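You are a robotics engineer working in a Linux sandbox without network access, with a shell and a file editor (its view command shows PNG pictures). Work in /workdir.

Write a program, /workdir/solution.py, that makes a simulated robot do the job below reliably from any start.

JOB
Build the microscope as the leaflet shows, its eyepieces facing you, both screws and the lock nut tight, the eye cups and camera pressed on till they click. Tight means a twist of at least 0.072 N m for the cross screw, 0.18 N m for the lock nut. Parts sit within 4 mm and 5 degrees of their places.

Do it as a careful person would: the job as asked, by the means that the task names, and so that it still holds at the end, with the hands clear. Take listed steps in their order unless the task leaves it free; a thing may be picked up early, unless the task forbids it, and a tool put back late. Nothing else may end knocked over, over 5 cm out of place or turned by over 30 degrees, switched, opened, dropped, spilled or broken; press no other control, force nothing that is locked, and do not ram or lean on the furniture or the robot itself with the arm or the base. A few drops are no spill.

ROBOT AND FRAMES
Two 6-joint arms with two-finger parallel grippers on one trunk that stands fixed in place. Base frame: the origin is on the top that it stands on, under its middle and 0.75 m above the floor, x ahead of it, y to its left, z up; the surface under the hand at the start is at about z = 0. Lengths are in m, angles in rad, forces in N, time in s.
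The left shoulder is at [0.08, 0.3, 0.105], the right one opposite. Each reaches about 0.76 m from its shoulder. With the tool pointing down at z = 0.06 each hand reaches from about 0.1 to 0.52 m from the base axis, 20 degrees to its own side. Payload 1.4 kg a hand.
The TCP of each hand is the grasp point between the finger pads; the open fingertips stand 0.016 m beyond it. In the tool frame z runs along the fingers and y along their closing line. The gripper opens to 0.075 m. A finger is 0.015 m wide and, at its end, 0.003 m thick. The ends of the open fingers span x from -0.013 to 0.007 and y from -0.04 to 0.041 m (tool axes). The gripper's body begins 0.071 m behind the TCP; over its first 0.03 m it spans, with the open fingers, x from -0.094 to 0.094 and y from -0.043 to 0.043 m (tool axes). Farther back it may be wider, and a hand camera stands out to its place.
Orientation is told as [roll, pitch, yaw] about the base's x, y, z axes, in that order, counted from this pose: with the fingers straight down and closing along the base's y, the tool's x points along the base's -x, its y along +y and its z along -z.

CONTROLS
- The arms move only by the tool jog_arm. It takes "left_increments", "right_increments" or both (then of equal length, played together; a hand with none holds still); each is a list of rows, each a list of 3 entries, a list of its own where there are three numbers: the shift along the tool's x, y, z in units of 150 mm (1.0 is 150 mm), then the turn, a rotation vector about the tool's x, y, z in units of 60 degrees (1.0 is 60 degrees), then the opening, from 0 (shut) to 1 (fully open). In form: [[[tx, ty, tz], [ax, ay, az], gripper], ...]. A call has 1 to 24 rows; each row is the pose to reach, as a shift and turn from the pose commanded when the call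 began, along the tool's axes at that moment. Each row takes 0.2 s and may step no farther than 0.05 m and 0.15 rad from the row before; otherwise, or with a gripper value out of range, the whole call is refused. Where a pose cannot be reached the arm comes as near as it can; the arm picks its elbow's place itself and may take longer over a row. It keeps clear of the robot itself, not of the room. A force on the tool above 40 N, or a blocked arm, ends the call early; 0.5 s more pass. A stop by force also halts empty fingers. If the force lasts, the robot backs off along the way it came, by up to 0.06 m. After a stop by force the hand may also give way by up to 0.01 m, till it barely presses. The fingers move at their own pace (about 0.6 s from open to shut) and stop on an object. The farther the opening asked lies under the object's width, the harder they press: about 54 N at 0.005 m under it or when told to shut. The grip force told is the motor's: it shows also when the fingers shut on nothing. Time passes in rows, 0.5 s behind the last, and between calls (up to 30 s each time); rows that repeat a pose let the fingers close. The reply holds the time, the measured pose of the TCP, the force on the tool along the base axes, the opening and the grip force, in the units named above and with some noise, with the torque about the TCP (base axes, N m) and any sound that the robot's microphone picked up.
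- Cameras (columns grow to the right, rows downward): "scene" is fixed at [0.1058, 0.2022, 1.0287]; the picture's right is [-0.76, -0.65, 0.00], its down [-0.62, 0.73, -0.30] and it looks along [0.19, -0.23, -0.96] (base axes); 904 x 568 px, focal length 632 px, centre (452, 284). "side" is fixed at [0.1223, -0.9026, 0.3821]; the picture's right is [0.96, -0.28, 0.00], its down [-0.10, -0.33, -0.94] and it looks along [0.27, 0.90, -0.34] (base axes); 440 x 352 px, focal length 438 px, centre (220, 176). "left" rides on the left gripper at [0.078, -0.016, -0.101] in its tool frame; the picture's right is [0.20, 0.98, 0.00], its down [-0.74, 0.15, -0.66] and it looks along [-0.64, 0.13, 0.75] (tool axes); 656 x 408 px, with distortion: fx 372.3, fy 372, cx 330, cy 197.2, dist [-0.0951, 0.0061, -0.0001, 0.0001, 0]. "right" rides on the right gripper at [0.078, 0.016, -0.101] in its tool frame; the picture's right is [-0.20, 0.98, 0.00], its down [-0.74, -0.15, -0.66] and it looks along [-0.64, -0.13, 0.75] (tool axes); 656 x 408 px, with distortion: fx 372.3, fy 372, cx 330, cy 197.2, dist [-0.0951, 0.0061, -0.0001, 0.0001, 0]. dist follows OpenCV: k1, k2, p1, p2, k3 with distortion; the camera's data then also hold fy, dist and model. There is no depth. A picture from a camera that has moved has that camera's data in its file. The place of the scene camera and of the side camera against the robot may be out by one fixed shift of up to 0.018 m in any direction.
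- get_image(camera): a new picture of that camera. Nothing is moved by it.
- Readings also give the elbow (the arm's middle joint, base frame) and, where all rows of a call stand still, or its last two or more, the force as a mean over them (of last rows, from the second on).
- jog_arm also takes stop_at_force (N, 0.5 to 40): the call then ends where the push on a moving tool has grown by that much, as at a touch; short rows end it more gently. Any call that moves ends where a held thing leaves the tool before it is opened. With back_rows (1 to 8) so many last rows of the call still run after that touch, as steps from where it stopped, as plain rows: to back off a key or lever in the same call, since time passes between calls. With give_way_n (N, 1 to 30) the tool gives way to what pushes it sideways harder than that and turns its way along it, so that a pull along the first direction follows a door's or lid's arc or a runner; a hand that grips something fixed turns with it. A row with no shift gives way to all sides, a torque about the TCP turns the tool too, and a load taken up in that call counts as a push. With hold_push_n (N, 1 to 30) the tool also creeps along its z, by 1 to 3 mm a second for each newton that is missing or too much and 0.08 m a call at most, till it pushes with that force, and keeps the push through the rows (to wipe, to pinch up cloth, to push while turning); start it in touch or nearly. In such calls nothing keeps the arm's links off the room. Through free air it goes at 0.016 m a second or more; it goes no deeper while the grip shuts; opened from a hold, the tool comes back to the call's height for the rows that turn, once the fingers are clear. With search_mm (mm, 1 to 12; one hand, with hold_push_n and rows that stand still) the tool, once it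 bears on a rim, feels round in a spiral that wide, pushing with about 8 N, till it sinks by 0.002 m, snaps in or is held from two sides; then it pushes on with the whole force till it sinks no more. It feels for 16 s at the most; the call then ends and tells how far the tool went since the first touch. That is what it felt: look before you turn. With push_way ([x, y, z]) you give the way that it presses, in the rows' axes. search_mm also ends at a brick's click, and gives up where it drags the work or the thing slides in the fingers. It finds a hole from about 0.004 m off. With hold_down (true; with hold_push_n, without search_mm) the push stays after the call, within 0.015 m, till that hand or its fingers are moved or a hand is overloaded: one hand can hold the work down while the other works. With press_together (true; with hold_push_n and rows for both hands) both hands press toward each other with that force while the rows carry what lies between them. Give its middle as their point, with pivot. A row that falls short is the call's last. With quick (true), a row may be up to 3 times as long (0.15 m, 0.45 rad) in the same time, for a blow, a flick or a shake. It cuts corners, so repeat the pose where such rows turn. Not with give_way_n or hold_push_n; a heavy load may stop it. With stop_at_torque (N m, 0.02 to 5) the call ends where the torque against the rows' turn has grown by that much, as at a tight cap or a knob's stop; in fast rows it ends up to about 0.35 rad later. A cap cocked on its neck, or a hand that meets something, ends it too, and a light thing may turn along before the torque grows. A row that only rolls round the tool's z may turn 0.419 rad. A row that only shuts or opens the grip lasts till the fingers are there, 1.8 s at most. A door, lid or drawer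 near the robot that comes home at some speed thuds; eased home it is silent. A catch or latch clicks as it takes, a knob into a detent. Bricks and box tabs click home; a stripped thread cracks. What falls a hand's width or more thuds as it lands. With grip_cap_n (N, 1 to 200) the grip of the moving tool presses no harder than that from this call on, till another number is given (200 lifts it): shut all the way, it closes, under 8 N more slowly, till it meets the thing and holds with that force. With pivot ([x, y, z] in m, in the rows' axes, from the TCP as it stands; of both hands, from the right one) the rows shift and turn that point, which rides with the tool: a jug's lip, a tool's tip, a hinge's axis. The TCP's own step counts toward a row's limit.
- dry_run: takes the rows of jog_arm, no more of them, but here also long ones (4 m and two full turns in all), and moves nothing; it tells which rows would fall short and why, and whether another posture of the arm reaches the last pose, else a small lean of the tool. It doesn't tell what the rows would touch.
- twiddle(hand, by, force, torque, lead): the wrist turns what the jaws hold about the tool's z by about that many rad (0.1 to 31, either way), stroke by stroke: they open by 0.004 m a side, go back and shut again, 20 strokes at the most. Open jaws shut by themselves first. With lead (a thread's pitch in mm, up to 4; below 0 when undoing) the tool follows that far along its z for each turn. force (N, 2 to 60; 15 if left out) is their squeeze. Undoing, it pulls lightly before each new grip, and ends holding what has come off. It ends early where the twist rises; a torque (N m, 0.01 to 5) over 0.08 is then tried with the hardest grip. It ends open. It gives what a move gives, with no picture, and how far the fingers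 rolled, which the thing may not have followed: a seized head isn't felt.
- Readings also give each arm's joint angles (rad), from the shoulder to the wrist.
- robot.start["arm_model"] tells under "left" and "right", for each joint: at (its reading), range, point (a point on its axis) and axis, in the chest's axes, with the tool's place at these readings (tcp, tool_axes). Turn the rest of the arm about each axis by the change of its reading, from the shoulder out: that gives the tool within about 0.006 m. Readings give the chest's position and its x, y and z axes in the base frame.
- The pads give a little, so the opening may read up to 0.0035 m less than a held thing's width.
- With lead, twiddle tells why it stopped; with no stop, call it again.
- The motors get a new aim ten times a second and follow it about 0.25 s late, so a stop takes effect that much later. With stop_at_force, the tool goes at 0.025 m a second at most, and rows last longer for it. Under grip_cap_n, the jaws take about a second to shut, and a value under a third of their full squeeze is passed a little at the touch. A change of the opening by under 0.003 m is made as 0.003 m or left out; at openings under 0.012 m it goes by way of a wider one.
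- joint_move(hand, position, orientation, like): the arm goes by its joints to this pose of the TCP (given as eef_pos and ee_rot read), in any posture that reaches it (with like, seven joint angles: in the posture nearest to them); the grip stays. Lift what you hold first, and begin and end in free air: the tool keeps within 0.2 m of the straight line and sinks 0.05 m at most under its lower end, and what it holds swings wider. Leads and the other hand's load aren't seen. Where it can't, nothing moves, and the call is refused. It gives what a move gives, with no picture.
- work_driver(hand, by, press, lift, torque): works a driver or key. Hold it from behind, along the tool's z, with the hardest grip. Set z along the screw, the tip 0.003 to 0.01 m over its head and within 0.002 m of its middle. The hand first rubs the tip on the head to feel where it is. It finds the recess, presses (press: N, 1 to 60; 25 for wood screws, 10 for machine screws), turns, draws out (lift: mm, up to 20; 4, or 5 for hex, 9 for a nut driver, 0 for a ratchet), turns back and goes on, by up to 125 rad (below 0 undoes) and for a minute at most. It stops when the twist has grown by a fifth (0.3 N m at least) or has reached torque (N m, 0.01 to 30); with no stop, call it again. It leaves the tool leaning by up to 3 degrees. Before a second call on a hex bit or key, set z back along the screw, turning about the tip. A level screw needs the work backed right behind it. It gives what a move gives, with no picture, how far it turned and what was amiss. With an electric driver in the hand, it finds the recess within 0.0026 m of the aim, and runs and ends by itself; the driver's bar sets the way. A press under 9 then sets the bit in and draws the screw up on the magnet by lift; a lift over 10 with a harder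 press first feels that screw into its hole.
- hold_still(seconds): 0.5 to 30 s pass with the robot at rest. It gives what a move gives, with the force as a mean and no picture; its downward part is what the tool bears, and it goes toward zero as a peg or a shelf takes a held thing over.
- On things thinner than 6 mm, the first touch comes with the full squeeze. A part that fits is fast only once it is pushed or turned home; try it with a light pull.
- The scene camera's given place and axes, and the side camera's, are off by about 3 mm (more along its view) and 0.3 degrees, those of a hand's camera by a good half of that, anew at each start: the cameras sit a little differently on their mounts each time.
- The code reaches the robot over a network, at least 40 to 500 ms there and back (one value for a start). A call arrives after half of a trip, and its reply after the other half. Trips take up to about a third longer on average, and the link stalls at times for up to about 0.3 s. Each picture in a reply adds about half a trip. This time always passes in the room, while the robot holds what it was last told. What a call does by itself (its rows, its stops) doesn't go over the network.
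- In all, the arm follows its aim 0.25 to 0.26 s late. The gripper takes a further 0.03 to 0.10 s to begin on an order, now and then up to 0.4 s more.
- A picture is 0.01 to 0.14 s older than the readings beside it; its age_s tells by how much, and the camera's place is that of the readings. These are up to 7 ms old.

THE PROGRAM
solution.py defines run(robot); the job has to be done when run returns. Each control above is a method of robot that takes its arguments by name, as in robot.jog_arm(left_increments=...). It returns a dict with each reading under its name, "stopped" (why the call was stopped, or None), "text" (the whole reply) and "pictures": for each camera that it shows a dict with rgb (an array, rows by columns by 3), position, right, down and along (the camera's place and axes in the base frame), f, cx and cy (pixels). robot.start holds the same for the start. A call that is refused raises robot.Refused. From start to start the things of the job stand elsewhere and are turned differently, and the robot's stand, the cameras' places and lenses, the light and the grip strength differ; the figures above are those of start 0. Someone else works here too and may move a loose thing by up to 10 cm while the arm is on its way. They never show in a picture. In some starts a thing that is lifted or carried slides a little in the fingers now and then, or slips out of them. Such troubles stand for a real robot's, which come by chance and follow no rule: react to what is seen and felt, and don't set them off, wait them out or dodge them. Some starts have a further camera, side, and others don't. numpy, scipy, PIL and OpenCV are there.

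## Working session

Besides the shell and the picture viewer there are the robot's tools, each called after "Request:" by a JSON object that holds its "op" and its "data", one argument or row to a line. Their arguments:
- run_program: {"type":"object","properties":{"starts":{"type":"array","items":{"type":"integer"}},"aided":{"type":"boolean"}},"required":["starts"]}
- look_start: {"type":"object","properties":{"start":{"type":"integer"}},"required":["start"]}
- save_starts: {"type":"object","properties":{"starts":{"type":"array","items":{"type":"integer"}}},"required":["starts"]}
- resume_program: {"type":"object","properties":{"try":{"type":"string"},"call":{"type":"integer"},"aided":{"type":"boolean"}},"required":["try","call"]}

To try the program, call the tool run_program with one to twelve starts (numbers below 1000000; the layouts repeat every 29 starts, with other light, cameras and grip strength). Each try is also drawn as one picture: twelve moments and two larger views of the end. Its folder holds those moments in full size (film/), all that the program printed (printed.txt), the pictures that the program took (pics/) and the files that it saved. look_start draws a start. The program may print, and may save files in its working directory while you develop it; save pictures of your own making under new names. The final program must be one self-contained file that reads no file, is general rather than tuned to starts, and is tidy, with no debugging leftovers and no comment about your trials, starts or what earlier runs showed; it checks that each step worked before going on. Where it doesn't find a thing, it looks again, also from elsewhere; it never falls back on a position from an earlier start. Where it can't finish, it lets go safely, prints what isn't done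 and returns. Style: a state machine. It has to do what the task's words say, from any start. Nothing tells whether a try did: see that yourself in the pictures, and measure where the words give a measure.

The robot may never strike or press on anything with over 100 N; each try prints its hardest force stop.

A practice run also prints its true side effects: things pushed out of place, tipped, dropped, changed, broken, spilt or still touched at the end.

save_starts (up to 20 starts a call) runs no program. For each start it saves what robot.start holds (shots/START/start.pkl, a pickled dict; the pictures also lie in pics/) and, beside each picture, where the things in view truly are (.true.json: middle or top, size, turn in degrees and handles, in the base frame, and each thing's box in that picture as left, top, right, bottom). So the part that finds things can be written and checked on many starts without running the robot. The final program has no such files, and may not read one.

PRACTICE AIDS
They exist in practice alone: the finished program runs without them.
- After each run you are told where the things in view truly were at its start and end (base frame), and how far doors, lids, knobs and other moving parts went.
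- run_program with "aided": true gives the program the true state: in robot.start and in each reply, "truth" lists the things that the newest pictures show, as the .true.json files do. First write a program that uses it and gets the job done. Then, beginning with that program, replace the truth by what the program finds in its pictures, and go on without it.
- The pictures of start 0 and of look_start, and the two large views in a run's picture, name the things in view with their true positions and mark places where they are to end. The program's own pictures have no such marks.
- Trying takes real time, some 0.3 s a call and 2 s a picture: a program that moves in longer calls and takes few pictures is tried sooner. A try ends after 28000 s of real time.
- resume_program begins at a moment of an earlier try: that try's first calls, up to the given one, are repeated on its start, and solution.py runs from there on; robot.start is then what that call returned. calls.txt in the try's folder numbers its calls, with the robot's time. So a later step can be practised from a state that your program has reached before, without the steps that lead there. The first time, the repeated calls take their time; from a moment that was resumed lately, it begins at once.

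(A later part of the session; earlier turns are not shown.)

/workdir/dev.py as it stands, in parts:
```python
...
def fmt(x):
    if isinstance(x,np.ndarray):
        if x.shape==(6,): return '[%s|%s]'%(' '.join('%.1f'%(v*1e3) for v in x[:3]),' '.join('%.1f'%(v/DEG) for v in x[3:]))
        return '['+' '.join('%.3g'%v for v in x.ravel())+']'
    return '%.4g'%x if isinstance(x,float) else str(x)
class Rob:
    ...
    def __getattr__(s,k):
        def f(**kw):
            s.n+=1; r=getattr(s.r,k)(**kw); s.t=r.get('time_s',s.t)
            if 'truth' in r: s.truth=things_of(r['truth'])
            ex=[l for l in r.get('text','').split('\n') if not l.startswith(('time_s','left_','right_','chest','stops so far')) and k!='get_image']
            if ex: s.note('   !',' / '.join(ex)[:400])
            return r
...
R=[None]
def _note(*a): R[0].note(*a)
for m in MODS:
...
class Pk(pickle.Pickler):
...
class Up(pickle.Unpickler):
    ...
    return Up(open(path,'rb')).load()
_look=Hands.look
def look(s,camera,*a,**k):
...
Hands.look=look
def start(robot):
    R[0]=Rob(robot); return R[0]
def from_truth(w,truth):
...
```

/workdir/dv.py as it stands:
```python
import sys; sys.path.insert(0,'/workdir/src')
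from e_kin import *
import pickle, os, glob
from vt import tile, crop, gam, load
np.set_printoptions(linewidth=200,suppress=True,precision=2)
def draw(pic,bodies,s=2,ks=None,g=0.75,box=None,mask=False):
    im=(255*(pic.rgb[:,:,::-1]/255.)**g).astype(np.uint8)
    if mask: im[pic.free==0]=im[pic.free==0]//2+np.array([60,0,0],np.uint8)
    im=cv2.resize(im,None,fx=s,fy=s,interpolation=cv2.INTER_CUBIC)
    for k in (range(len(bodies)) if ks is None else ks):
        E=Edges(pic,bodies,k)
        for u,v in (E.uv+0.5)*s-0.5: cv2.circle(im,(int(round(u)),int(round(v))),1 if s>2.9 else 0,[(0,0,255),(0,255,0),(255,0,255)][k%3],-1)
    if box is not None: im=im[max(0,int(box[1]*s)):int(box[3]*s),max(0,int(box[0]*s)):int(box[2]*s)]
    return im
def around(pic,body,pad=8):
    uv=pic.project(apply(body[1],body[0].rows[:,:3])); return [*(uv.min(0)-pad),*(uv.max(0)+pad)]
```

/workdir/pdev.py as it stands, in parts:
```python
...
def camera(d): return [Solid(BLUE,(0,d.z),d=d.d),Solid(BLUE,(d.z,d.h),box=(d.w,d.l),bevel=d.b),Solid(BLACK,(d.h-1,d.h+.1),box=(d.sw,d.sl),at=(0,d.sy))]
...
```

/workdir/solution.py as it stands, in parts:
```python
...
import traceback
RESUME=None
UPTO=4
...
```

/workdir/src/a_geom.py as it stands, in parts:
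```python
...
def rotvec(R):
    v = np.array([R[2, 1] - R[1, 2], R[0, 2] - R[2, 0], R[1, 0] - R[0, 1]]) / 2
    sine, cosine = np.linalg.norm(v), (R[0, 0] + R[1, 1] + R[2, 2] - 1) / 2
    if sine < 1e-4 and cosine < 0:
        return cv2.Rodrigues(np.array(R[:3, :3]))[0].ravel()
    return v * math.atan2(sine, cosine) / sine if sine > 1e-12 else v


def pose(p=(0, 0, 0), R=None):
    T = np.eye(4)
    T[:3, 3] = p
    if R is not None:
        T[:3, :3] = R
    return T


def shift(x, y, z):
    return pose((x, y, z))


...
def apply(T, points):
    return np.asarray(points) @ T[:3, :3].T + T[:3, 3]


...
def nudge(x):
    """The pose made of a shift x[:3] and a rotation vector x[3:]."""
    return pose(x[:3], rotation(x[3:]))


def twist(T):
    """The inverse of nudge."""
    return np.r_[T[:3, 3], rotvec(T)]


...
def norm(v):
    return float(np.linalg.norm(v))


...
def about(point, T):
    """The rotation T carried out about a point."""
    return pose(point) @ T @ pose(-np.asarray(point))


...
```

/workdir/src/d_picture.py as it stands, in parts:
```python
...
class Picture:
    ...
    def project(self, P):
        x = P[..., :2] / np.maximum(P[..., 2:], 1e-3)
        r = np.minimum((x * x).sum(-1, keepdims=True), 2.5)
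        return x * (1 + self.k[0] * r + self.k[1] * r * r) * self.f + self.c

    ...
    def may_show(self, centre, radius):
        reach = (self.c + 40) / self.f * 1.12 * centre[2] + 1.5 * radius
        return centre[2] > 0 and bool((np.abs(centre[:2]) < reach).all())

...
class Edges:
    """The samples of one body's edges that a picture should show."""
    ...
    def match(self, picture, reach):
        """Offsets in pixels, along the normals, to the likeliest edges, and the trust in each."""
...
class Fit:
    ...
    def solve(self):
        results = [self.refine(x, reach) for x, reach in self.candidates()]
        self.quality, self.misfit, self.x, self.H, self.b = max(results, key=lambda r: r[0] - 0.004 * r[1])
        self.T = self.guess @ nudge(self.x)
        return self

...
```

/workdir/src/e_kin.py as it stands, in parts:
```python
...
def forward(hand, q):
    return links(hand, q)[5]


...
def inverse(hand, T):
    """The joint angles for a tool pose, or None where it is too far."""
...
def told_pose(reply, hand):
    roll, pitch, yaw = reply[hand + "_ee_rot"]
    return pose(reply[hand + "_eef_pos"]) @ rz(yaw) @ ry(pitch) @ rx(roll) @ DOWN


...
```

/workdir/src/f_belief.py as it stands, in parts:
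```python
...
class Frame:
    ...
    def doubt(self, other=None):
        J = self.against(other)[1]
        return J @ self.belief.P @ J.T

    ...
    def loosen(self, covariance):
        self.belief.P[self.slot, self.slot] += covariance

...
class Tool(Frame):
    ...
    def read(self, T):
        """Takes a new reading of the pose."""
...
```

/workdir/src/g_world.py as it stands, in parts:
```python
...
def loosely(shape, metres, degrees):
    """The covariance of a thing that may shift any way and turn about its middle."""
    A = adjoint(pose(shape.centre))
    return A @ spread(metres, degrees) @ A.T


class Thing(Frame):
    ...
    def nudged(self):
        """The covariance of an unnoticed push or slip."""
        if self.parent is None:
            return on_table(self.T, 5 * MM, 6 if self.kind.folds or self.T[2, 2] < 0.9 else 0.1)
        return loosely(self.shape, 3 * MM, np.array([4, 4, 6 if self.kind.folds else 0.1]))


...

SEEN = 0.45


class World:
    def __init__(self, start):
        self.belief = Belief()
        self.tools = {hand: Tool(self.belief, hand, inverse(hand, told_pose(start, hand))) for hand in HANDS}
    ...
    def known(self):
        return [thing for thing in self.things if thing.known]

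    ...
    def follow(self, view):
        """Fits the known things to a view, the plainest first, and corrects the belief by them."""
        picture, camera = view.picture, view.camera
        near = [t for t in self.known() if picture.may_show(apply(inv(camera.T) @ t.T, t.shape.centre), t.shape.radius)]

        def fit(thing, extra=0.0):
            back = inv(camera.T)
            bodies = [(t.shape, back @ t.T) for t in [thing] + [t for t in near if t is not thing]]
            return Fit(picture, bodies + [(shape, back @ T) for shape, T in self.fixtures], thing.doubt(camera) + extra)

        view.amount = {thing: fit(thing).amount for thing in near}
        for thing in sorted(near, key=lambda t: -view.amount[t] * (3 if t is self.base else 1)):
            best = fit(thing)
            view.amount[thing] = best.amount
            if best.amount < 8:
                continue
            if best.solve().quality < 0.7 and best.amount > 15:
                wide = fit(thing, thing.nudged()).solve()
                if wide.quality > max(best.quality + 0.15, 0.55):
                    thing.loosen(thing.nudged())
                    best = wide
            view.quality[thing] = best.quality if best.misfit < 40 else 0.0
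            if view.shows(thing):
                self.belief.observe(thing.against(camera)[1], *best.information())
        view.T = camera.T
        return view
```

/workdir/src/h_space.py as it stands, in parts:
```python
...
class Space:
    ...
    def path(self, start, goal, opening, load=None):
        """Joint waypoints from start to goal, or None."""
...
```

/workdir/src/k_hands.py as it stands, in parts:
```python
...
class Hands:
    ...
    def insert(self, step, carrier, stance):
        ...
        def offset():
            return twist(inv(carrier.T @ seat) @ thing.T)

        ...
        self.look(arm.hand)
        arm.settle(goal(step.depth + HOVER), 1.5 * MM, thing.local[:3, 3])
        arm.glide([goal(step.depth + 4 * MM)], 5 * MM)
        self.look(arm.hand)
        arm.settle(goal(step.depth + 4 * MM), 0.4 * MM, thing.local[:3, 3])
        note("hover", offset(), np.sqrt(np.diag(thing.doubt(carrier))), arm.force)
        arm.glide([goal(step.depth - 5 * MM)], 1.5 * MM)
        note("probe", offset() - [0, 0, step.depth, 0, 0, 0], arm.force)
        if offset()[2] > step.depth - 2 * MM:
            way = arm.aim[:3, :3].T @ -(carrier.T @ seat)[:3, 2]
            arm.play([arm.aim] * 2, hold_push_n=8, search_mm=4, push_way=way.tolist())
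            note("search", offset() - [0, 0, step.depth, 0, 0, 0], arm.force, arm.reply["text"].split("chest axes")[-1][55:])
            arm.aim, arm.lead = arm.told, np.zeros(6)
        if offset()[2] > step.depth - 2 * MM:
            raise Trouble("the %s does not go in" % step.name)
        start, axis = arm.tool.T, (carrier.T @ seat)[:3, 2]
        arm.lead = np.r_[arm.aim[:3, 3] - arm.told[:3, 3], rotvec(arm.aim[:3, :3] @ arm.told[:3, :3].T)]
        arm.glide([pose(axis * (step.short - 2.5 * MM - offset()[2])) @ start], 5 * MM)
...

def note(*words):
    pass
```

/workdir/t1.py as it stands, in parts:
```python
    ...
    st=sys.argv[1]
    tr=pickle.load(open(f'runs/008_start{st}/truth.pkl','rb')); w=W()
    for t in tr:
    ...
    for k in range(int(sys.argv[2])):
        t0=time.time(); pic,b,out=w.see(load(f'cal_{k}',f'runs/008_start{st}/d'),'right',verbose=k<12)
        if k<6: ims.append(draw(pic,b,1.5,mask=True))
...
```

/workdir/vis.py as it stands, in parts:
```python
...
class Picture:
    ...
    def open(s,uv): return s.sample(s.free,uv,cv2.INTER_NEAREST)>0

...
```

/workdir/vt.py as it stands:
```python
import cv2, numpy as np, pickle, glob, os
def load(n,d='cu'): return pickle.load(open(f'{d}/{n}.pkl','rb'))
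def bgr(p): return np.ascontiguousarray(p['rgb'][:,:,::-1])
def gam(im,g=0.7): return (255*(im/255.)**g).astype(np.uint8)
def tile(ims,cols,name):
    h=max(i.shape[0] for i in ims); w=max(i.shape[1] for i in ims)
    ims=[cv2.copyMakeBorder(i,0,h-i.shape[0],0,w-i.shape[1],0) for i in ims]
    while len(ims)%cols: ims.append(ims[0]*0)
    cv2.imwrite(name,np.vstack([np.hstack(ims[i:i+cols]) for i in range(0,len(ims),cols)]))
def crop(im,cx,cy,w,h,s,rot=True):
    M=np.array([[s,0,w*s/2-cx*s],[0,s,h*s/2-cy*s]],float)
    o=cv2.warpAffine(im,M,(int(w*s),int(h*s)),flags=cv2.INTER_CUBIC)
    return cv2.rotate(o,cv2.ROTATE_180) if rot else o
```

```bash
cd /workdir; cat runs/011*/log.txt
```

```text
1    ! left joints allow a turn about the tool's z of: [2.094, -2.094]
2    ! left joints allow a turn about the tool's z of: [2.094, -2.094]
2 Traceback (most recent call last):
  File "solution.py", line 31, in run
    arm=H.arms[hand]; arm.glide([shift(-.02,0,.05)@arm.tool.T]); H.park(hand)
                      ~~~~~~~~~^^^^^^^^^^^^^^^^^^^^^^^^^^^^^^^^
  File "/workdir/src/j_arm.py", line 59, in glide
    goal = self.command(between(start, T, (k + 1) / n))
  File "/workdir/src/j_arm.py", line 49, in command
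    X = forward(self.hand, self.joints_for(T))
                           ~~~~~~~~~~~~~~~^^^
  File "/workdir/src/j_arm.py", line 44, in joints_for
    raise Trouble("the %s arm does not reach" % self.hand)
j_arm.Trouble: the right arm does not reach
```

```bash
cd /workdir; sed -i 's/arm.glide(\[shift(-.02,0,.05)@arm.tool.T\]); H.park(hand)/arm.travel(np.r_[0,PARK[hand][1:]]); H.park(hand)/' solution.py
sed -i "s/'chest','stops so far'))/'chest','stops so far')) and 'joints allow' not in l/" dev.py
```

```text
(no output)
```

Request:
{"op": "run_program", "data": {
  "starts": [0],
  "aided": true
}}

```text
start 0: the program ran to its end; ended at 153 s after 72 calls; force stops 0; side effects: mi base is still touched; mi stage is still touched; picture: runs/012_start0/film.png
truly, at the start (base frame, m): microscope base middle [0.333, -0.063, 0.015], turned -89.0 degrees; stage disc middle [0.175, 0.202, 0.004], turned 153.0 degrees; stage clip middle [0.501, -0.084, 0.009], turned -89.0 degrees; stage clip middle [0.136, 0.104, 0.009], turned 96.0 degrees; upright column middle [0.575, 0.214, 0.089], turned 10.0 degrees; long spacer middle [0.452, 0.286, 0.035], turned -13.0 degrees; ring lamp middle [0.392, 0.11, 0.01], turned 180.0 degrees; short spacer middle [0.544, 0.324, 0.01], turned -137.0 degrees; focus arm middle [0.324, 0.249, 0.025], turned -104.0 degrees; zoom barrel middle [0.485, -0.23, 0.051], turned -99.0 degrees; binocular head middle [0.423, -0.344, 0.031], turned 11.0 degrees; eyepiece middle [0.55, -0.415, 0.022], turned -94.0 degrees; eyepiece middle [0.31, -0.38, 0.022], turned 139.0 degrees; camera tube middle [0.364, -0.206, 0.021], turned -98.0 degrees; cross screw middle [0.206, -0.11, 0.004], turned 32.0 degrees; cross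 screw middle [0.258, -0.312, 0.004], turned -133.0 degrees
truly, at the end (base frame, m): microscope base middle [0.333, -0.063, 0.015], turned -89.0 degrees; stage disc middle [0.304, -0.063, 0.023], turned -163.0 degrees; stage clip middle [0.501, -0.084, 0.009], turned -89.0 degrees; stage clip middle [0.136, 0.104, 0.009], turned 96.0 degrees; upright column middle [0.575, 0.214, 0.089], turned 10.0 degrees; long spacer middle [0.452, 0.286, 0.035], turned -13.0 degrees; ring lamp middle [0.392, 0.11, 0.01], turned 180.0 degrees; short spacer middle [0.544, 0.324, 0.01], turned -137.0 degrees; focus arm middle [0.324, 0.249, 0.025], turned -104.0 degrees; zoom barrel middle [0.485, -0.23, 0.051], turned -99.0 degrees; binocular head middle [0.423, -0.344, 0.031], turned 11.0 degrees; eyepiece middle [0.55, -0.415, 0.022], turned -94.0 degrees; eyepiece middle [0.31, -0.38, 0.022], turned 139.0 degrees; camera tube middle [0.364, -0.206, 0.021], turned -98.0 degrees; cross screw middle [0.206, -0.11, 0.004], turned 32.0 degrees; cross screw middle [0.258, -0.312, 0.004], turned -133.0 degrees
```

```bash
cd /workdir; cat runs/012*/log.txt | cut -c1-260
```

```text
5   look scene base:202/0.84 lamp:247/0.88 arm:182/0.91 head:145/0.87 barre:144/0.89 colum:80/0.84 space:53/0.91 disc:51/0.99 space:49/0.93 eyepi:35/0.83 eyepi:32/0.79 tube:33/0.84 clip:24/0.89 clip:24/0.98 screw:10/0.84 screw:9/0.91
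8   look left base:309/0.89 lamp:421/0.90 arm:299/0.75 barre:128/0.89 head:120/0.80 eyepi:52/0.89 tube:48/0.75 eyepi:18/0.86 disc:13/0.93 clip:14/0.68
10   look left base:141/0.88 lamp:363/0.88 arm:186/0.65 colum:149/0.78 space:132/0.70 barre:110/0.93 space:52/0.90
12   look left lamp:338/0.91 arm:321/0.74 colum:118/0.80 disc:79/0.98
14   look left base:405/0.89 head:137/0.78 lamp:150/0.93 arm:110/0.79 tube:86/0.68 barre:95/0.95 clip:43/0.86 space:44/0.83 eyepi:23/0.82
16   look left base:505/0.89 lamp:236/0.92 barre:165/0.91 colum:62/0.72 disc:57/0.98 tube:49/0.73
18   look left base:434/0.91 lamp:248/0.80 barre:87/0.91 eyepi:59/0.84 clip:44/0.72 head:21/0.84 screw:13/0.77 tube:13/0.66
23   look right base:507/0.83 arm:185/0.62 lamp:217/0.69 space:69/0.72 clip:41/0.74 tube:60/0.72 space:34/0.72 colum:30/0.68
25   look right head:259/0.74 barre:178/0.74 eyepi:122/0.73 base:34/0.89 eyepi:70/0.62 tube:31/0.68 clip:18/0.85
27   look right base:324/0.78 head:275/0.65 lamp:146/0.76 barre:105/0.79 arm:97/0.66 tube:73/0.67 eyepi:49/0.68 screw:31/0.39 space:18/0.98 space:9/0.72
29   look right base:426/0.82 barre:216/0.79 head:117/0.67 arm:88/0.76 tube:85/0.59 lamp:81/0.88 clip:42/0.70 eyepi:21/0.84
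31   look right base:464/0.86 lamp:278/0.77 arm:111/0.64 clip:56/0.80 tube:39/0.73 clip:37/0.75 space:32/0.98 disc:23/0.95 barre:15/0.83 space:11/0.51 colum:8/0.67
34   look right base:485/0.80 lamp:102/0.62 barre:100/0.84 tube:66/0.79 head:33/0.50 screw:24/0.50
34 == checkpoint stage disc t=78
34 fittings 4 c0.7 l0 w60 h-166 c0.7 l0 w60 h-166 c0.7 l0 w60 h-166
34 transfer right c0.7 l33 w60 h78 c0.6 l33 w60 h60 [0.255 0.095]
37   look right arm:253/0.65 disc:122/0.88 space:48/0.69 lamp:39/0.89 space:12/0.74
39   look right arm:235/0.59 disc:125/0.84 space:40/0.88
42 grip stage disc 0.0578 [-0.2 -0.1 -0.3|0.1 0.1 -0.1]
45   look right lamp:249/0.84 arm:191/0.47 disc:108/0.72 base:26/0.94 space:58/0.67
47 put stage disc [1.7 -0.9 0.5|-0.4 -0.9 -0.1]
51   look right lamp:260/0.78 arm:222/0.62 disc:120/0.80 base:32/0.93 space:58/0.62 space:29/0.71
51 fittings 4 c0.7 l0 w60 h-171 c0.7 l0 w60 h-171 c0.7 l0 w60 h-171
51 pick c0.6 l0 w60 h-123 fit c0.7 l0 w60 h-171
53   look right base:237/0.81 lamp:224/0.85 arm:179/0.48 disc:134/0.79 head:49/0.47 tube:25/0.72 colum:13/0.23
55   look right base:169/0.81 lamp:167/0.85 disc:139/0.84 arm:59/0.65 head:25/0.40 tube:22/0.65 colum:18/0.44
58 grip stage disc 0.0581 [-0.2 -0.3 -0.6|0.1 0.1 0.2]
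61   look right base:310/0.81 disc:107/0.79 lamp:104/0.79 arm:104/0.43 tube:32/0.47
64   look right base:283/0.80 disc:107/0.79 arm:103/0.45 lamp:101/0.81 tube:14/0.28
70 hover [-0.3 0.3 7.3|-0.1 -0.0 0.1] [0.4 0.3 0.5|0.4 0.5 0.5] [-1.6 -2.6 -0.5]
71 probe [-1.8 0.1 -0.5|-0.1 -0.0 0.0] [3.9 4 10.4]
72    ! the right tool went since the first touch: [0.0007, 0.0, 0.0001]
72 search [-1.4 -1.9 -0.9|0.1 2.1 1.5] [-0.9 1.1 9.7] 1.0]]
72 Traceback (most recent call last):
  File "solution.py", line 45, in run
    H.insert(step,carrier,st)
    ~~~~~~~~^^^^^^^^^^^^^^^^^
  File "/workdir/src/k_hands.py", line 142, in insert
    raise Trouble("the %s does not go in" % step.name)
j_arm.Trouble: the stage disc does not go in
```

```bash
cd /workdir; cat > ov.py <<'E'
# ov.py RUN n1 n2 ... [-r] [-c x,y,w,h] : tile overlays
import sys,glob,cv2,numpy as np
from vt import tile,gam
a=sys.argv[1:]; run=glob.glob(f'runs/{int(a[0].split("_")[0]):03d}_start{a[0].split("_")[1] if "_" in a[0] else "*"}')[0]; raw='-r' in a; c=None; s=1.0
if '-c' in a: c=list(map(int,a[a.index('-c')+1].split(',')))
if '-s' in a: s=float(a[a.index('-s')+1])
ns=[x for i,x in enumerate(a[1:],1) if x.isdigit() and a[i-1] not in('-s',)]; ims=[]
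for n in ns:
    im=cv2.resize(gam(cv2.imread(f'{run}/o/{n}r.jpg')),None,fx=2,fy=2,interpolation=cv2.INTER_CUBIC) if raw else cv2.imread(f'{run}/o/{n}.jpg')
    if c: im=im[2*c[1]:2*(c[1]+c[3]),2*c[0]:2*(c[0]+c[2])]
    im=cv2.resize(im,None,fx=s/2,fy=s/2,interpolation=cv2.INTER_AREA if s<2 else cv2.INTER_CUBIC); cv2.putText(im,n,(3,14),0,.5,(255,255,255)); ims.append(im)
tile(ims,min(len(ims),max(1,1400//ims[0].shape[1])),'v/a.png')
E
python3 ov.py 12 55 64 -c 160,60,340,280 -s 2
```

```text
(no output)
```

View /workdir/v/a.png

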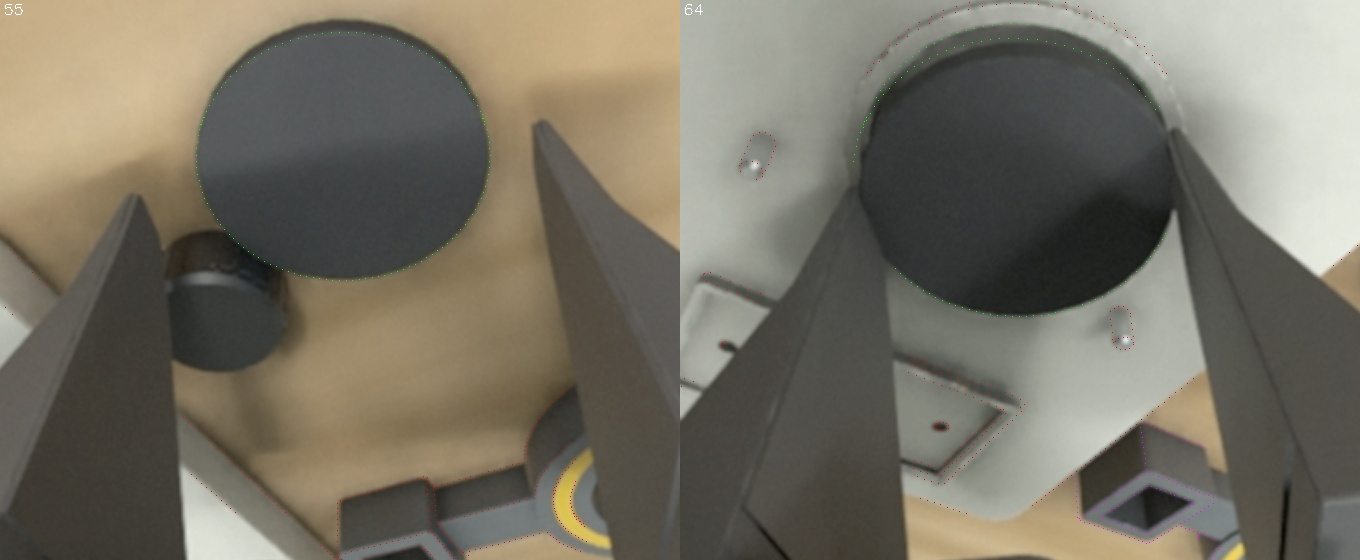

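```bash
cd /workdir; df -h . | tail -1; python3 - <<'E'
s=open('dev.py').read()
a=s.index('_look=Hands.look'); b=s.index('def start(robot)')
s=s[:a]+'''import zlib
_view,_follow=World.view,World.follow
def view(w,data,name):
    if R[0] is not None:
        f=io.BytesIO(); d=dict(data); d['rgb']=cv2.imencode('.png',np.asarray(d['rgb']))[1]; Pk(f).dump((w,d,name)); os.makedirs('o',exist_ok=True)
        open(f'o/{R[0].n}.z','wb').write(zlib.compress(f.getvalue(),1))
    return _view(w,data,name)
def brief(v): return ' '.join(f'{t.kind.name.split()[-1][:5]}:{v.amount[t]:.0f}/{q:.2f}' for t,q in v.quality.items())
def follow(w,v,*a,**k):
    _follow(w,v,*a,**k)
    if R[0] is not None: note('  look',brief(v))
    return v
World.view,World.follow=view,follow
def rundir(r):
    import glob; r=str(r); return glob.glob(f'/workdir/runs/{int(r.split("_")[0]):03d}_start{r.split("_")[1] if "_" in r else "*"}')[0]
def replay(r,n):
    w,d,name=Up(io.BytesIO(zlib.decompress(open(f'{rundir(r)}/o/{n}.z','rb').read()))).load(); d['rgb']=cv2.imdecode(d['rgb'],1)
    return w,d,name
'''+s[b:]
open('dev.py','w').write(s)
E
cat > ov.py <<'E'
# ov.py RUN n1 n2 ... [-r raw] [-b before] [-c x,y,w,h] [-s scale] [-k kindname]: tile overlays
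from dev import *
from vt import tile,gam
a=sys.argv[1:]; c=None; s=1.0; kn=None
if '-c' in a: c=list(map(int,a[a.index('-c')+1].split(',')))
if '-s' in a: s=float(a[a.index('-s')+1])
if '-k' in a: kn=a[a.index('-k')+1]
ns=[x for i,x in enumerate(a[1:],1) if x.isdigit() and a[i-1] not in('-s',)]; ims=[]
for n in ns:
    w,d,name=replay(a[0],n); v=w.view(d,name)
    if '-b' not in a: w.follow(v); print(n,brief(v))
    back=inv(v.camera.T); vis=[t for t in w.known() if v.picture.may_show(apply(back@t.T,t.shape.centre),t.shape.radius)]
    bodies=[(t.shape,back@t.T) for t in vis]+[(sh,back@T) for sh,T in w.fixtures]; S=max(s,2)
    im=dv.draw(v.picture,bodies,S,ks=[] if '-r' in a else range(len(vis)),g=0.7)
    if kn:
        t=min((t for t in vis if kn in t.kind.name),key=lambda t:norm(apply(back@t.T,t.shape.centre))); uv=v.picture.project(apply(back@t.T,t.shape.centre)); W,H_=(c or [0,0,160,160])[2:]
        cc=[int(max(0,uv[0]-W/2)),int(max(0,uv[1]-H_/2)),W,H_]
    else: cc=c
    if cc: im=im[int(S*cc[1]):int(S*(cc[1]+cc[3])),int(S*cc[0]):int(S*(cc[0]+cc[2]))]
    im=cv2.resize(im,None,fx=s/S,fy=s/S,interpolation=cv2.INTER_AREA); cv2.putText(im,n,(3,14),0,.5,(255,255,255)); ims.append(im)
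tile(ims,min(len(ims),max(1,1400//ims[0].shape[1])),'v/a.png')
E
python3 - <<'E'
def sub(f,a,b,n=1):
    s=open(f).read(); assert a in s,(f,a); open(f,'w').write(s.replace(a,b,n))
sub('/workdir/src/k_hands.py','''        if offset()[2] > step.depth - 2 * MM:
            way''','''        if offset()[2] > step.depth - 2 * MM and step.depth - step.short > 2 * MM:
            way''')
sub('/workdir/src/k_hands.py','''        if offset()[2] > step.depth - 2 * MM:
            raise''','''        if offset()[2] > step.depth - 2 * MM and step.depth - step.short > 2 * MM:
            raise''')
sub('/workdir/src/g_world.py','''                    thing.loosen(thing.nudged())
''','''                    note("  nudged", thing.kind.name, best.quality, wide.quality, wide.x)
                    thing.loosen(thing.nudged())
''')
sub('/workdir/src/g_world.py','SEEN = 0.45\n','SEEN = 0.45\n\n\ndef note(*words):\n    pass\n')
sub('/workdir/src/k_hands.py','\n\ndef note(*words):\n    pass\n','')
sub('/workdir/dev.py','def _note(*a): R[0].note(*a)','def _note(*a): R[0].note(*a) if R[0] else print(*map(fmt,a))')
sub('/workdir/solution.py','RESUME=None','RESUME="/workdir/runs/012_start0/ck/34.pkl"')
E
```

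```text
/dev/vda        252G  2.5G   79G   3% /
```

Request:
{"op": "resume_program", "data": {
  "try": "012_start0",
  "call": 34
}}

```text
start 0: the program ran to its end; ended at 165 s after 59 calls; force stops 0; side effects: none; picture: runs/013_start0/film.png
truly, at the start (base frame, m): microscope base middle [0.333, -0.063, 0.015], turned -89.0 degrees; stage disc middle [0.175, 0.202, 0.004], turned 153.0 degrees; stage clip middle [0.501, -0.084, 0.009], turned -89.0 degrees; stage clip middle [0.136, 0.104, 0.009], turned 96.0 degrees; upright column middle [0.575, 0.214, 0.089], turned 10.0 degrees; long spacer middle [0.452, 0.286, 0.035], turned -13.0 degrees; ring lamp middle [0.392, 0.11, 0.01], turned 180.0 degrees; short spacer middle [0.544, 0.324, 0.01], turned -137.0 degrees; focus arm middle [0.324, 0.249, 0.025], turned -104.0 degrees; zoom barrel middle [0.485, -0.23, 0.051], turned -99.0 degrees; binocular head middle [0.423, -0.344, 0.031], turned 11.0 degrees; eyepiece middle [0.55, -0.415, 0.022], turned -94.0 degrees; eyepiece middle [0.31, -0.38, 0.022], turned 139.0 degrees; camera tube middle [0.364, -0.206, 0.021], turned -98.0 degrees; cross screw middle [0.206, -0.11, 0.004], turned 32.0 degrees; cross screw middle [0.258, -0.312, 0.004], turned -133.0 degrees
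truly, at the end (base frame, m): microscope base middle [0.333, -0.063, 0.015], turned -89.0 degrees; stage disc middle [0.306, -0.065, 0.023], turned -166.0 degrees; stage clip middle [0.479, -0.032, 0.009], turned -102.0 degrees; stage clip middle [0.136, 0.104, 0.009], turned 96.0 degrees; upright column middle [0.575, 0.214, 0.089], turned 10.0 degrees; long spacer middle [0.452, 0.286, 0.035], turned -13.0 degrees; ring lamp middle [0.392, 0.11, 0.01], turned 180.0 degrees; short spacer middle [0.544, 0.324, 0.01], turned -137.0 degrees; focus arm middle [0.324, 0.249, 0.025], turned -104.0 degrees; zoom barrel middle [0.485, -0.23, 0.051], turned -99.0 degrees; binocular head middle [0.423, -0.344, 0.031], turned 11.0 degrees; eyepiece middle [0.55, -0.415, 0.022], turned -94.0 degrees; eyepiece middle [0.31, -0.38, 0.022], turned 139.0 degrees; camera tube middle [0.364, -0.206, 0.021], turned -98.0 degrees; cross screw middle [0.206, -0.11, 0.004], turned 32.0 degrees; cross screw middle [0.258, -0.312, 0.004], turned -133.0 degrees
```

```bash
cd /workdir; ls runs | tail -1; cat runs/013*/log.txt | cut -c1-150 | tail -n +12
```

```text
013_start0
56   look lamp:270/0.87 arm:238/0.65 disc:123/0.89 base:31/0.88 space:59/0.67 space:28/0.83
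56 fittings 4 c0.7 l0 w60 h-170 c0.7 l0 w60 h-170 c0.7 l0 w60 h-170
56 pick c0.6 l0 w60 h-126 fit c0.7 l0 w60 h-170
58   nudged base 0.6044 0.8249 [0.8 1.4 -0.0|-0.0 0.0 -0.1]
58   nudged focus arm 0.4678 0.6873 [-1.3 2.2 -0.5|-0.0 -0.1 0.3]
58   look base:229/0.82 lamp:231/0.85 arm:213/0.69 disc:134/0.90 head:50/0.46 tube:24/0.68 colum:12/0.49
60   look base:155/0.74 lamp:175/0.84 disc:140/0.86 arm:88/0.59 tube:22/0.65 head:23/0.38 colum:17/0.38
64 grip stage disc 0.0581 [0.4 0.2 -0.1|0.1 0.1 0.1]
67   look base:321/0.83 lamp:120/0.77 arm:107/0.46 disc:105/0.81 tube:31/0.36
69   nudged stage disc 0.6707 0.8284 [-4.5 0.0 3.2|2.6 -3.5 0.0]
69   look base:265/0.80 disc:105/0.83 lamp:101/0.80 arm:100/0.43 tube:12/0.38
75 hover [0.0 -0.3 6.5|0.1 0.1 -0.1] [0.4 0.3 0.5|0.4 0.5 0.5] [-3.6 -2.1 2.3]
76 probe [-1.4 -0.0 -0.1|0.4 0.5 0.2] [4.2 2.5 16.1]
77 home [-2.0 -0.1 1.9|0.4 0.5 0.0] [3.4 2.3 22.1]
81   nudged zoom barrel 0.5438 0.8135 [0.8 1.6 0.0|-0.0 -0.0 0.0]
81   look base:313/0.81 lamp:154/0.69 disc:136/0.80 tube:50/0.12 arm:43/0.35 barre:20/0.81
81 result [1.6 2.6 2.1|-1.2 -1.2 135.0]
81 == checkpoint left clip t=146
81 fittings 52 c0.5 l10 w12 h63 c0.5 l0 w12 h119 c0.5 l0 w12 h119
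81 pick c0.8 l33 w12 h61 fit c0.8 l33 w12 h33
83   nudged long spacer 0.5219 0.857 [2.0 0.2 -0.2|-0.0 0.0 0.8]
83   look base:118/0.87 lamp:285/0.73 clip:83/0.03 space:82/0.86 arm:50/0.72 space:46/0.64 colum:29/0.29
84 trouble the stage clip is not seen in its place
84 fittings 52 c0.5 l10 w12 h63 c0.5 l0 w12 h111 c0.5 l0 w12 h111
84 pick c0.8 l33 w12 h61 fit c0.8 l33 w12 h33
86   nudged short spacer 0.5554 0.769 [-1.5 2.7 -0.0|-0.0 -0.0 7.3]
86   look base:117/0.87 lamp:286/0.76 clip:83/0.03 space:61/0.86 arm:52/0.75 space:46/0.77 colum:30/0.19
87 trouble the stage clip is not seen in its place
87 fittings 52 c0.5 l10 w12 h63 c0.5 l0 w12 h108 c0.5 l0 w12 h108
87 pick c0.8 l33 w12 h61 fit c0.8 l33 w12 h33
89   look base:116/0.86 lamp:283/0.73 clip:83/0.03 space:62/0.84 arm:52/0.73 space:45/0.77 colum:31/0.28
90 trouble the stage clip is not seen in its place
90 fittings 52 c0.5 l10 w12 h63 c0.5 l0 w12 h111 c0.5 l0 w12 h111
90 pick c0.8 l33 w12 h61 fit c0.8 l33 w12 h33
92   look base:118/0.86 lamp:283/0.73 clip:83/0.02 space:61/0.84 arm:50/0.71 space:45/0.80 colum:27/0.17
93 trouble the stage clip is not seen in its place
93 Traceback (most recent call last):
  File "solution.py", line 45, in run
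    H.insert(step,carrier,st)
    ~~~~~~~~^^^^^^^^^^^^^^^^^
  File "/workdir/src/k_hands.py", line 117, in insert
    arm = self.arms[stance.hand]
                    ^^^^^^^^^^^
AttributeError: 'NoneType' object has no attribute 'hand'
```

```bash
cd /workdir; python3 ov.py 13 58 81 -b -s 1.07
```

```text
(no output)
```

View /workdir/v/a.png

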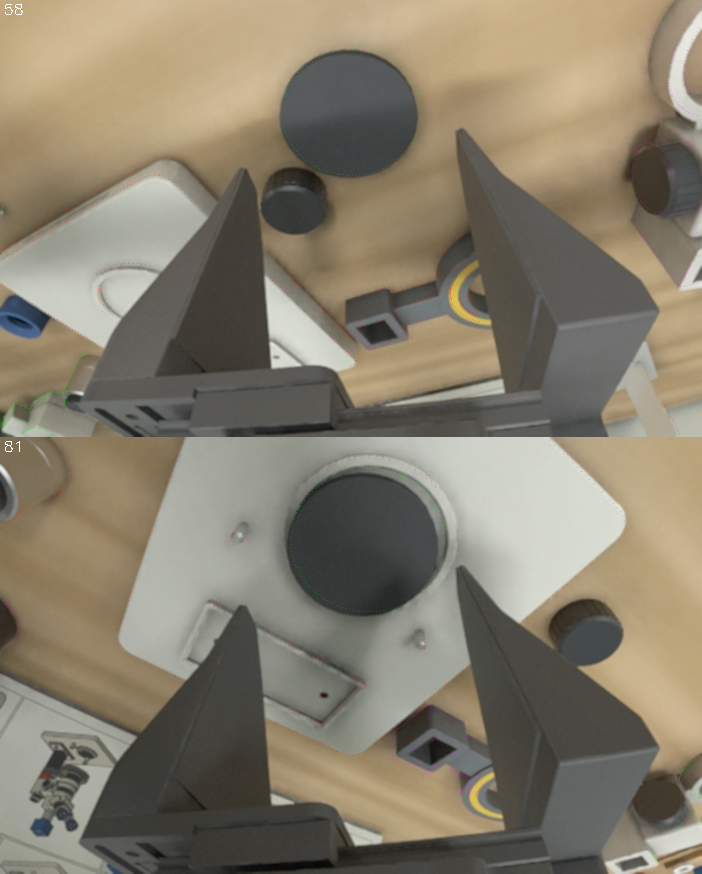

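```bash
cd /workdir; cat > t7.py <<'E'
# bundle adjustment: are the told intrinsics right?
from dev import *
from vt import load
import glob
from scipy.optimize import least_squares
from scipy.sparse import lil_matrix
st=sys.argv[1]
s0=pickle.load(open(f'shots/{st}/start.pkl','rb')); w=World(s0); from_truth(w,pickle.load(open(f'runs/008_start{st}/truth.pkl','rb')))
import g_world; g_world.note=lambda *a:0
tool=w.tools['right']; w.tools['left'].q=PARK['left']; obs=[]; cams=[]
N=len(glob.glob(f'runs/008_start{st}/d/cal_*'))
for k in range(min(N,36)):
    d=load(f'cal_{k}',f'runs/008_start{st}/d'); tool.read(told_pose(d['rep'],'right')); v=w.follow(w.view(d,'right')); pic=v.picture; cams.append(v.T)
    near=list(v.amount); back=inv(v.T)
    for t in near:
        if v.quality.get(t,0)<0.5: continue
        b=[(x.shape,back@x.T) for x in [t]+[x for x in near if x is not t]]
        f=Fit(pic,b,loosely(t.shape,1*MM,.5)).solve()
        if f.quality<.6: continue
        E=Edges(pic,[(t.shape,f.T)]+b[1:],0); off,tr=E.match(pic,1.2); ok=(tr>.5)&(abs(off)<1.3)
        obs.append((k,w.things.index(t),E.P[ok],(E.uv+E.normal*off[:,None])[ok],E.normal[ok],np.sqrt(E.weight[ok])))
print(len(cams),'pics',sum(len(o[2]) for o in obs),'points',pic.f,pic.c,pic.k)
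f0,c0,k0=pic.f.copy(),pic.c.copy(),pic.k.copy(); T0=[t.T for t in w.things]; nt=len(T0); nc=len(cams)
def res(x,free):
    a=x[:6]*free; pic.f=f0+a[:2]; pic.c=c0+a[2:4]; pic.k=k0+a[4:6]/100
    C=[inv(cams[i]@nudge(x[6+6*i:12+6*i]*1e-3)) for i in range(nc)]; y=x[6+6*nc:].reshape(-1,3)*1e-3
    T=[shift(y[i,0],y[i,1],0)@about(T0[i][:3,3],rz(y[i,2]*10))@T0[i] for i in range(nt)]
    return np.concatenate([((pic.project(apply(C[k]@T[j],P))-uv)*n).sum(1)*wt for k,j,P,uv,n,wt in obs]+[x*0.02])
n=6+6*nc+3*nt; S=lil_matrix((sum(len(o[2]) for o in obs)+n,n)); r=0
for k,j,P,*_ in obs:
    S[r:r+len(P),:6]=1; S[r:r+len(P),6+6*k:12+6*k]=1; S[r:r+len(P),6+6*nc+3*j:9+6*nc+3*j]=1; r+=len(P)
S[r:]=np.eye(n)
from scipy.optimize._numdiff import approx_derivative,group_columns
g=group_columns(S)
for free in (0,1):
    x=np.zeros(n)
    for it in range(6):
        r_=res(x,free); J=approx_derivative(res,x,method='2-point',abs_step=1e-3,sparsity=(S,g),args=(free,)); W=1/(1+(r_/.4)**2); JW=J.T.multiply(W)
        x-=np.linalg.solve((JW@J).toarray(),JW@r_)
    r_=res(x,free); print('free',free,x[:6]*free,'cost',np.log1p((r_/.4)**2).sum(),'rms',r_.std())
    print('  cam moves',x[6:6+6*nc].reshape(-1,6).std(0)*[1,1,1,.057,.057,.057],'mean',x[6:6+6*nc].reshape(-1,6).mean(0)*[1,1,1,.057,.057,.057])
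E
(python3 t7.py 5 > /tmp/a.txt &  python3 t7.py 21; wait; cat /tmp/a.txt; python3 t7.py 25) 2>&1
```

```text
36 pics 67316 points [372.3 372. ] [329.5 196.7] [-0.1   0.01]
free 0 [0. 0. 0. 0. 0. 0.] cost 20169.97011415382 rms 0.279231717605772
  cam moves [0.35 0.28 0.18 0.06 0.06 0.03] mean [-0.1   0.03  0.06  0.01  0.01  0.02]
free 1 [ 1.07 -0.14  0.26  3.17 -0.2   0.12] cost 19741.521634587272 rms 0.275702275343596
  cam moves [0.34 0.39 0.24 0.09 0.06 0.05] mean [-0.06  0.94 -0.66 -0.32  0.04  0.03]
36 pics 56419 points [372.3 372. ] [329.5 196.7] [-0.1   0.01]
free 0 [0. 0. 0. 0. 0. 0.] cost 17832.81921599387 rms 0.29143681089264445
  cam moves [0.31 0.24 0.15 0.04 0.06 0.04] mean [ 0.05 -0.01  0.06 -0.01  0.   -0.  ]
free 1 [ 0.04 -0.21 -0.22  1.21 -0.21  0.18] cost 17723.031271161017 rms 0.2906049573952032
  cam moves [0.33 0.26 0.16 0.05 0.06 0.04] mean [-0.05  0.16  0.06 -0.16  0.   -0.02]
36 pics 86600 points [372.3 372. ] [329.5 196.7] [-0.1   0.01]
free 0 [0. 0. 0. 0. 0. 0.] cost 23722.629466661987 rms 0.26610102090994436
  cam moves [0.16 0.2  0.12 0.04 0.03 0.03] mean [-0.09  0.06  0.01  0.01  0.01  0.02]
free 1 [ 0.12 -0.06 -0.29  1.15 -0.1   0.05] cost 23811.71670886725 rms 0.2675787044429877
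  cam moves [0.18 0.21 0.12 0.04 0.04 0.03] mean [-0.18  0.22 -0.09 -0.14 -0.    0.  ]
```

```bash
cd /workdir; cat > t8.py <<'E'
from dev import *
for n in sys.argv[2:]:
    w,d,name=replay(sys.argv[1],n); v=w.view(d,name); cam=v.camera; back=inv(cam.T); tool=w.tools[name]
    print(n,'q',tool.q,'pic-vs-reading',fmt(twist(inv(forward(name,tool.q)@MOUNT[name])@v.picture.told)),'age',d['age_s'])
    print('  offsets',tool.offsets.x/DEG,'give',tool.give.x/DEG,'root',fmt(twist(pose(-ROOT[name])@tool.root.local)),'mount',fmt(twist(inv(MOUNT[name])@cam.local)),'wob',fmt(twist(tool.local)))
    near=[t for t in w.known() if v.picture.may_show(apply(back@t.T,t.shape.centre),t.shape.radius)]
    for t in near:
        b=[(x.shape,back@x.T) for x in [t]+[x for x in near if x is not t]]
        f=Fit(v.picture,b,t.doubt(cam))
        if f.amount<15: continue
        f.solve(); g=Fit(v.picture,b,t.doubt(cam)+t.nudged()).solve()
        c=lambda T: apply(T,t.shape.centre)
        print('  %-15s am %3d q %.2f mis %4.1f px %s | wide q %.2f px %s at %s'%(t.kind.name,f.amount,f.quality,f.misfit,v.picture.project(c(f.T))-v.picture.project(c(f.guess)),g.quality,v.picture.project(c(g.T))-v.picture.project(c(f.guess)),v.picture.project(c(f.guess)).round()),fmt(np.sqrt(np.diag(t.doubt(cam)))))
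E
python3 t8.py 13 58 81 83
```

```text
58 q [1.04 0.75 1.04 1.32 0.01 1.24] pic-vs-reading [0.3 -0.2 0.8|0.1 0.1 0.0] age 0.038
  offsets [-0.08 -0.42 -0.01  0.9  -0.21  3.17] give [0.   0.04 0.06 0.74 0.92 0.92] root [4.1 -1.6 -2.6|-0.0 -0.5 -0.0] mount [0.8 1.0 -1.9|-0.1 0.1 0.0] wob [-0.0 0.0 -0.0|0.0 -0.0 -0.0]
  base            am 229 q 0.60 mis  4.2 px [-1.37 -0.13] | wide q 0.82 px [0.54 1.23] at [173. 301.] [0.5 0.5 0.5|0.1 0.1 0.1]
  stage disc      am 134 q 0.90 mis 16.4 px [-2.08  3.48] | wide q 0.90 px [-2.1   3.56] at [328. 108.] [0.5 0.6 0.5|0.1 0.1 0.2]
  ring lamp       am 230 q 0.85 mis  7.3 px [-1.03  1.02] | wide q 0.85 px [-1.28  1.14] at [434. 274.] [0.6 0.5 0.6|0.1 0.1 0.2]
  focus arm       am 210 q 0.51 mis 12.1 px [-0.83  3.48] | wide q 0.70 px [-1.16  4.75] at [683. 127.] [0.5 0.5 0.7|0.1 0.1 0.1]
  binocular head  am  51 q 0.54 mis  1.2 px [ 0.59 -0.76] | wide q 0.56 px [ 0.9 -0.7] at [ 45. 408.] [0.8 0.5 0.9|0.1 0.1 0.2]
  camera tube     am  24 q 0.67 mis  0.1 px [0.18 0.15] | wide q 0.68 px [0.16 0.21] at [ 81. 359.] [0.7 0.7 0.7|0.1 0.1 0.2]
81 q [ 0.8   0.5   1.44  1.23 -0.06 -0.06] pic-vs-reading [-0.1 0.1 0.7|-0.1 0.4 0.2] age 0.03
  offsets [-0.11 -0.41  0.04  0.85 -0.27  3.12] give [0.   0.04 0.05 0.76 0.84 0.93] root [3.9 -1.4 -2.2|-0.0 -0.5 0.0] mount [0.9 0.7 -2.0|-0.1 0.0 0.1] wob [-0.0 0.2 0.1|0.0 0.0 -0.0]
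  base            am 312 q 0.81 mis 12.6 px [ 0.86 -1.46] | wide q 0.80 px [ 0.81 -1.46] at [309. 144.] [0.4 0.4 0.3|0.1 0.1 0.1]
  stage disc      am 136 q 0.80 mis 21.7 px [-4.78  5.33] | wide q 0.80 px [-4.67  5.21] at [343. 101.] [0.8 0.8 0.8|1.1 1.1 1.1]
  ring lamp       am 154 q 0.58 mis 10.2 px [ 0.92 -1.53] | wide q 0.71 px [ 1.91 -1.88] at [460. 314.] [0.4 0.4 0.4|0.1 0.1 0.1]
  focus arm       am  34 q 0.32 mis  0.7 px [-0.52 -0.38] | wide q 0.39 px [ 2.03 -2.24] at [643. 352.] [0.4 0.6 0.5|0.1 0.1 0.1]
  zoom barrel     am  18 q 0.81 mis  0.6 px [-0.61  0.32] | wide q 0.81 px [-0.74  0.31] at [-77. 213.] [0.5 0.4 0.5|0.1 0.1 0.1]
  camera tube     am  48 q 0.49 mis  3.5 px [-2.25 -1.24] | wide q 0.49 px [-2.45 -1.4 ] at [ 9. 37.] [0.6 0.5 0.4|0.1 0.1 0.2]
83 q [ 0.38  0.5   1.51  0.64  0.35 -0.64] pic-vs-reading [-0.5 -1.0 0.6|-0.1 0.0 0.1] age 0.019
  offsets [-0.1  -0.42 -0.06  0.88 -0.27  3.1 ] give [0.   0.04 0.06 0.77 0.84 0.96] root [3.9 -1.4 -2.4|-0.0 -0.5 0.0] mount [0.9 0.7 -2.0|-0.1 -0.0 0.1] wob [-0.1 -0.1 -0.1|-0.0 -0.0 0.0]
  base            am 117 q 0.87 mis  3.5 px [ 6.04 -2.11] | wide q 0.87 px [ 5.46 -2.13] at [ 837. -120.] [0.5 0.5 0.5|0.1 0.1 0.1]
  stage clip      am  83 q 0.02 mis  0.1 px [-0.03 -0.31] | wide q 0.22 px [-28.89  15.34] at [305.  85.] [0.5 0.5 0.5|0.1 0.1 0.6]
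  column          am  28 q 0.46 mis  0.4 px [-0.04  0.43] | wide q 0.49 px [-0.04  0.29] at [446. 280.] [0.7 0.5 0.8|0.1 0.1 0.2]
  long spacer     am  82 q 0.83 mis  1.1 px [-0.99 -0.11] | wide q 0.83 px [-0.8  -0.15] at [561. 214.] [1.1 1.1 0.8|0.1 0.1 1.4]
  ring lamp       am 286 q 0.73 mis  7.5 px [ 2.19 -0.68] | wide q 0.76 px [ 2.33 -0.73] at [607. 131.] [0.5 0.5 0.5|0.1 0.1 0.1]
  short spacer    am  46 q 0.67 mis  0.9 px [-0.2  -0.57] | wide q 0.79 px [-1.1  -0.38] at [488. 216.] [0.7 0.7 0.9|0.1 0.1 0.7]
  focus arm       am  51 q 0.74 mis  2.6 px [ 1.27 -0.69] | wide q 0.80 px [ 2.52 -1.6 ] at [694. 166.] [0.6 0.7 0.7|0.1 0.1 0.1]
```

```bash
cd /workdir; cat > t9.py <<'E'
from dev import *
import glob
for n in sorted(int(os.path.basename(f)[:-2]) for f in glob.glob(rundir(sys.argv[1])+'/o/*.z')):
    w,d,name=replay(sys.argv[1],n)
    if name=='scene': continue
    tool=w.tools[name]; T=Picture(d).told@inv(MOUNT[name]); X=forward(name,tool.q)
    print(n,(T[:3,3]-X[:3,3])*1e3,(inverse(name,pose(-OFF)@T)-tool.q)/DEG if (OFF:=np.array(eval(sys.argv[2]))*1e-3) is not None else 0)
E
python3 t9.py 13 0,0,0; python3 - <<'E'
from dev import *
for s in (0,1,2,3):
    st=pickle.load(open(f'shots/{s}/start.pkl','rb'))
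    for h in HANDS:
        T=Picture(st['pictures'][h]).told@inv(MOUNT[h]); X=told_pose(st,h); print(s,h,(T[:3,3]-X[:3,3])*1e3,rotvec(T[:3,:3]@X[:3,:3].T)/DEG)
E
```

```text
37 [ 0.35  0.18 -0.7 ] [-0.09  0.    0.21 -0.32  0.16 -0.03]
39 [ 0.22  0.52 -0.69] [-0.02  0.11  0.02 -0.2   0.02 -0.03]
51 [ 0.78  0.32 -0.62] [-0.12  0.09  0.07 -0.29  0.13 -0.09]
56 [ 0.44  0.13 -0.62] [-0.09  0.06  0.11 -0.25  0.13 -0.07]
58 [ 0.42  0.4  -0.85] [-0.04  0.1   0.04 -0.19  0.07 -0.08]
60 [ 0.79 -0.01 -1.8 ] [-0.13  0.15  0.17 -0.32  0.12 -0.1 ]
67 [ 0.79  0.17 -0.73] [-0.08  0.08  0.03 -0.21  0.04 -0.11]
69 [ 0.77  0.5  -0.93] [-0.09  0.17 -0.05 -0.19  0.16 -0.18]
81 [ 0.    1.02 -0.43] [-0.05  0.06 -0.03 -0.15  0.41 -0.22]
83 [ 0.5   0.11 -0.95] [-0.06  0.14  0.04 -0.2   0.13  0.01]
86 [ 0.46  0.16 -0.83] [-0.06  0.19 -0.1  -0.03  0.18 -0.08]
89 [ 0.58  0.19 -0.47] [-0.03  0.13 -0.06 -0.1   0.08 -0.03]
92 [ 0.46  0.44 -0.63] [-0.02  0.21 -0.17  0.01  0.13 -0.01]
0 right [ 0.58  0.16 -0.81] [0.19 0.03 0.08]
0 left [ 0.97 -0.06  0.49] [ 0.07 -0.01 -0.07]
1 right [ 0.62 -0.31 -0.87] [-0.15  0.01 -0.01]
1 left [ 1.11 -0.51  0.35] [-0.13  0.04 -0.02]
2 right [-0.    0.52 -0.42] [ 0.01 -0.02  0.08]
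2 left [0.15 0.56 0.59] [-0.06 -0.04 -0.06]
3 right [ 0.9   0.39 -0.93] [ 0.03 -0.05  0.15]
3 left [1.08 0.08 0.43] [-0.01  0.03  0.1 ]
```

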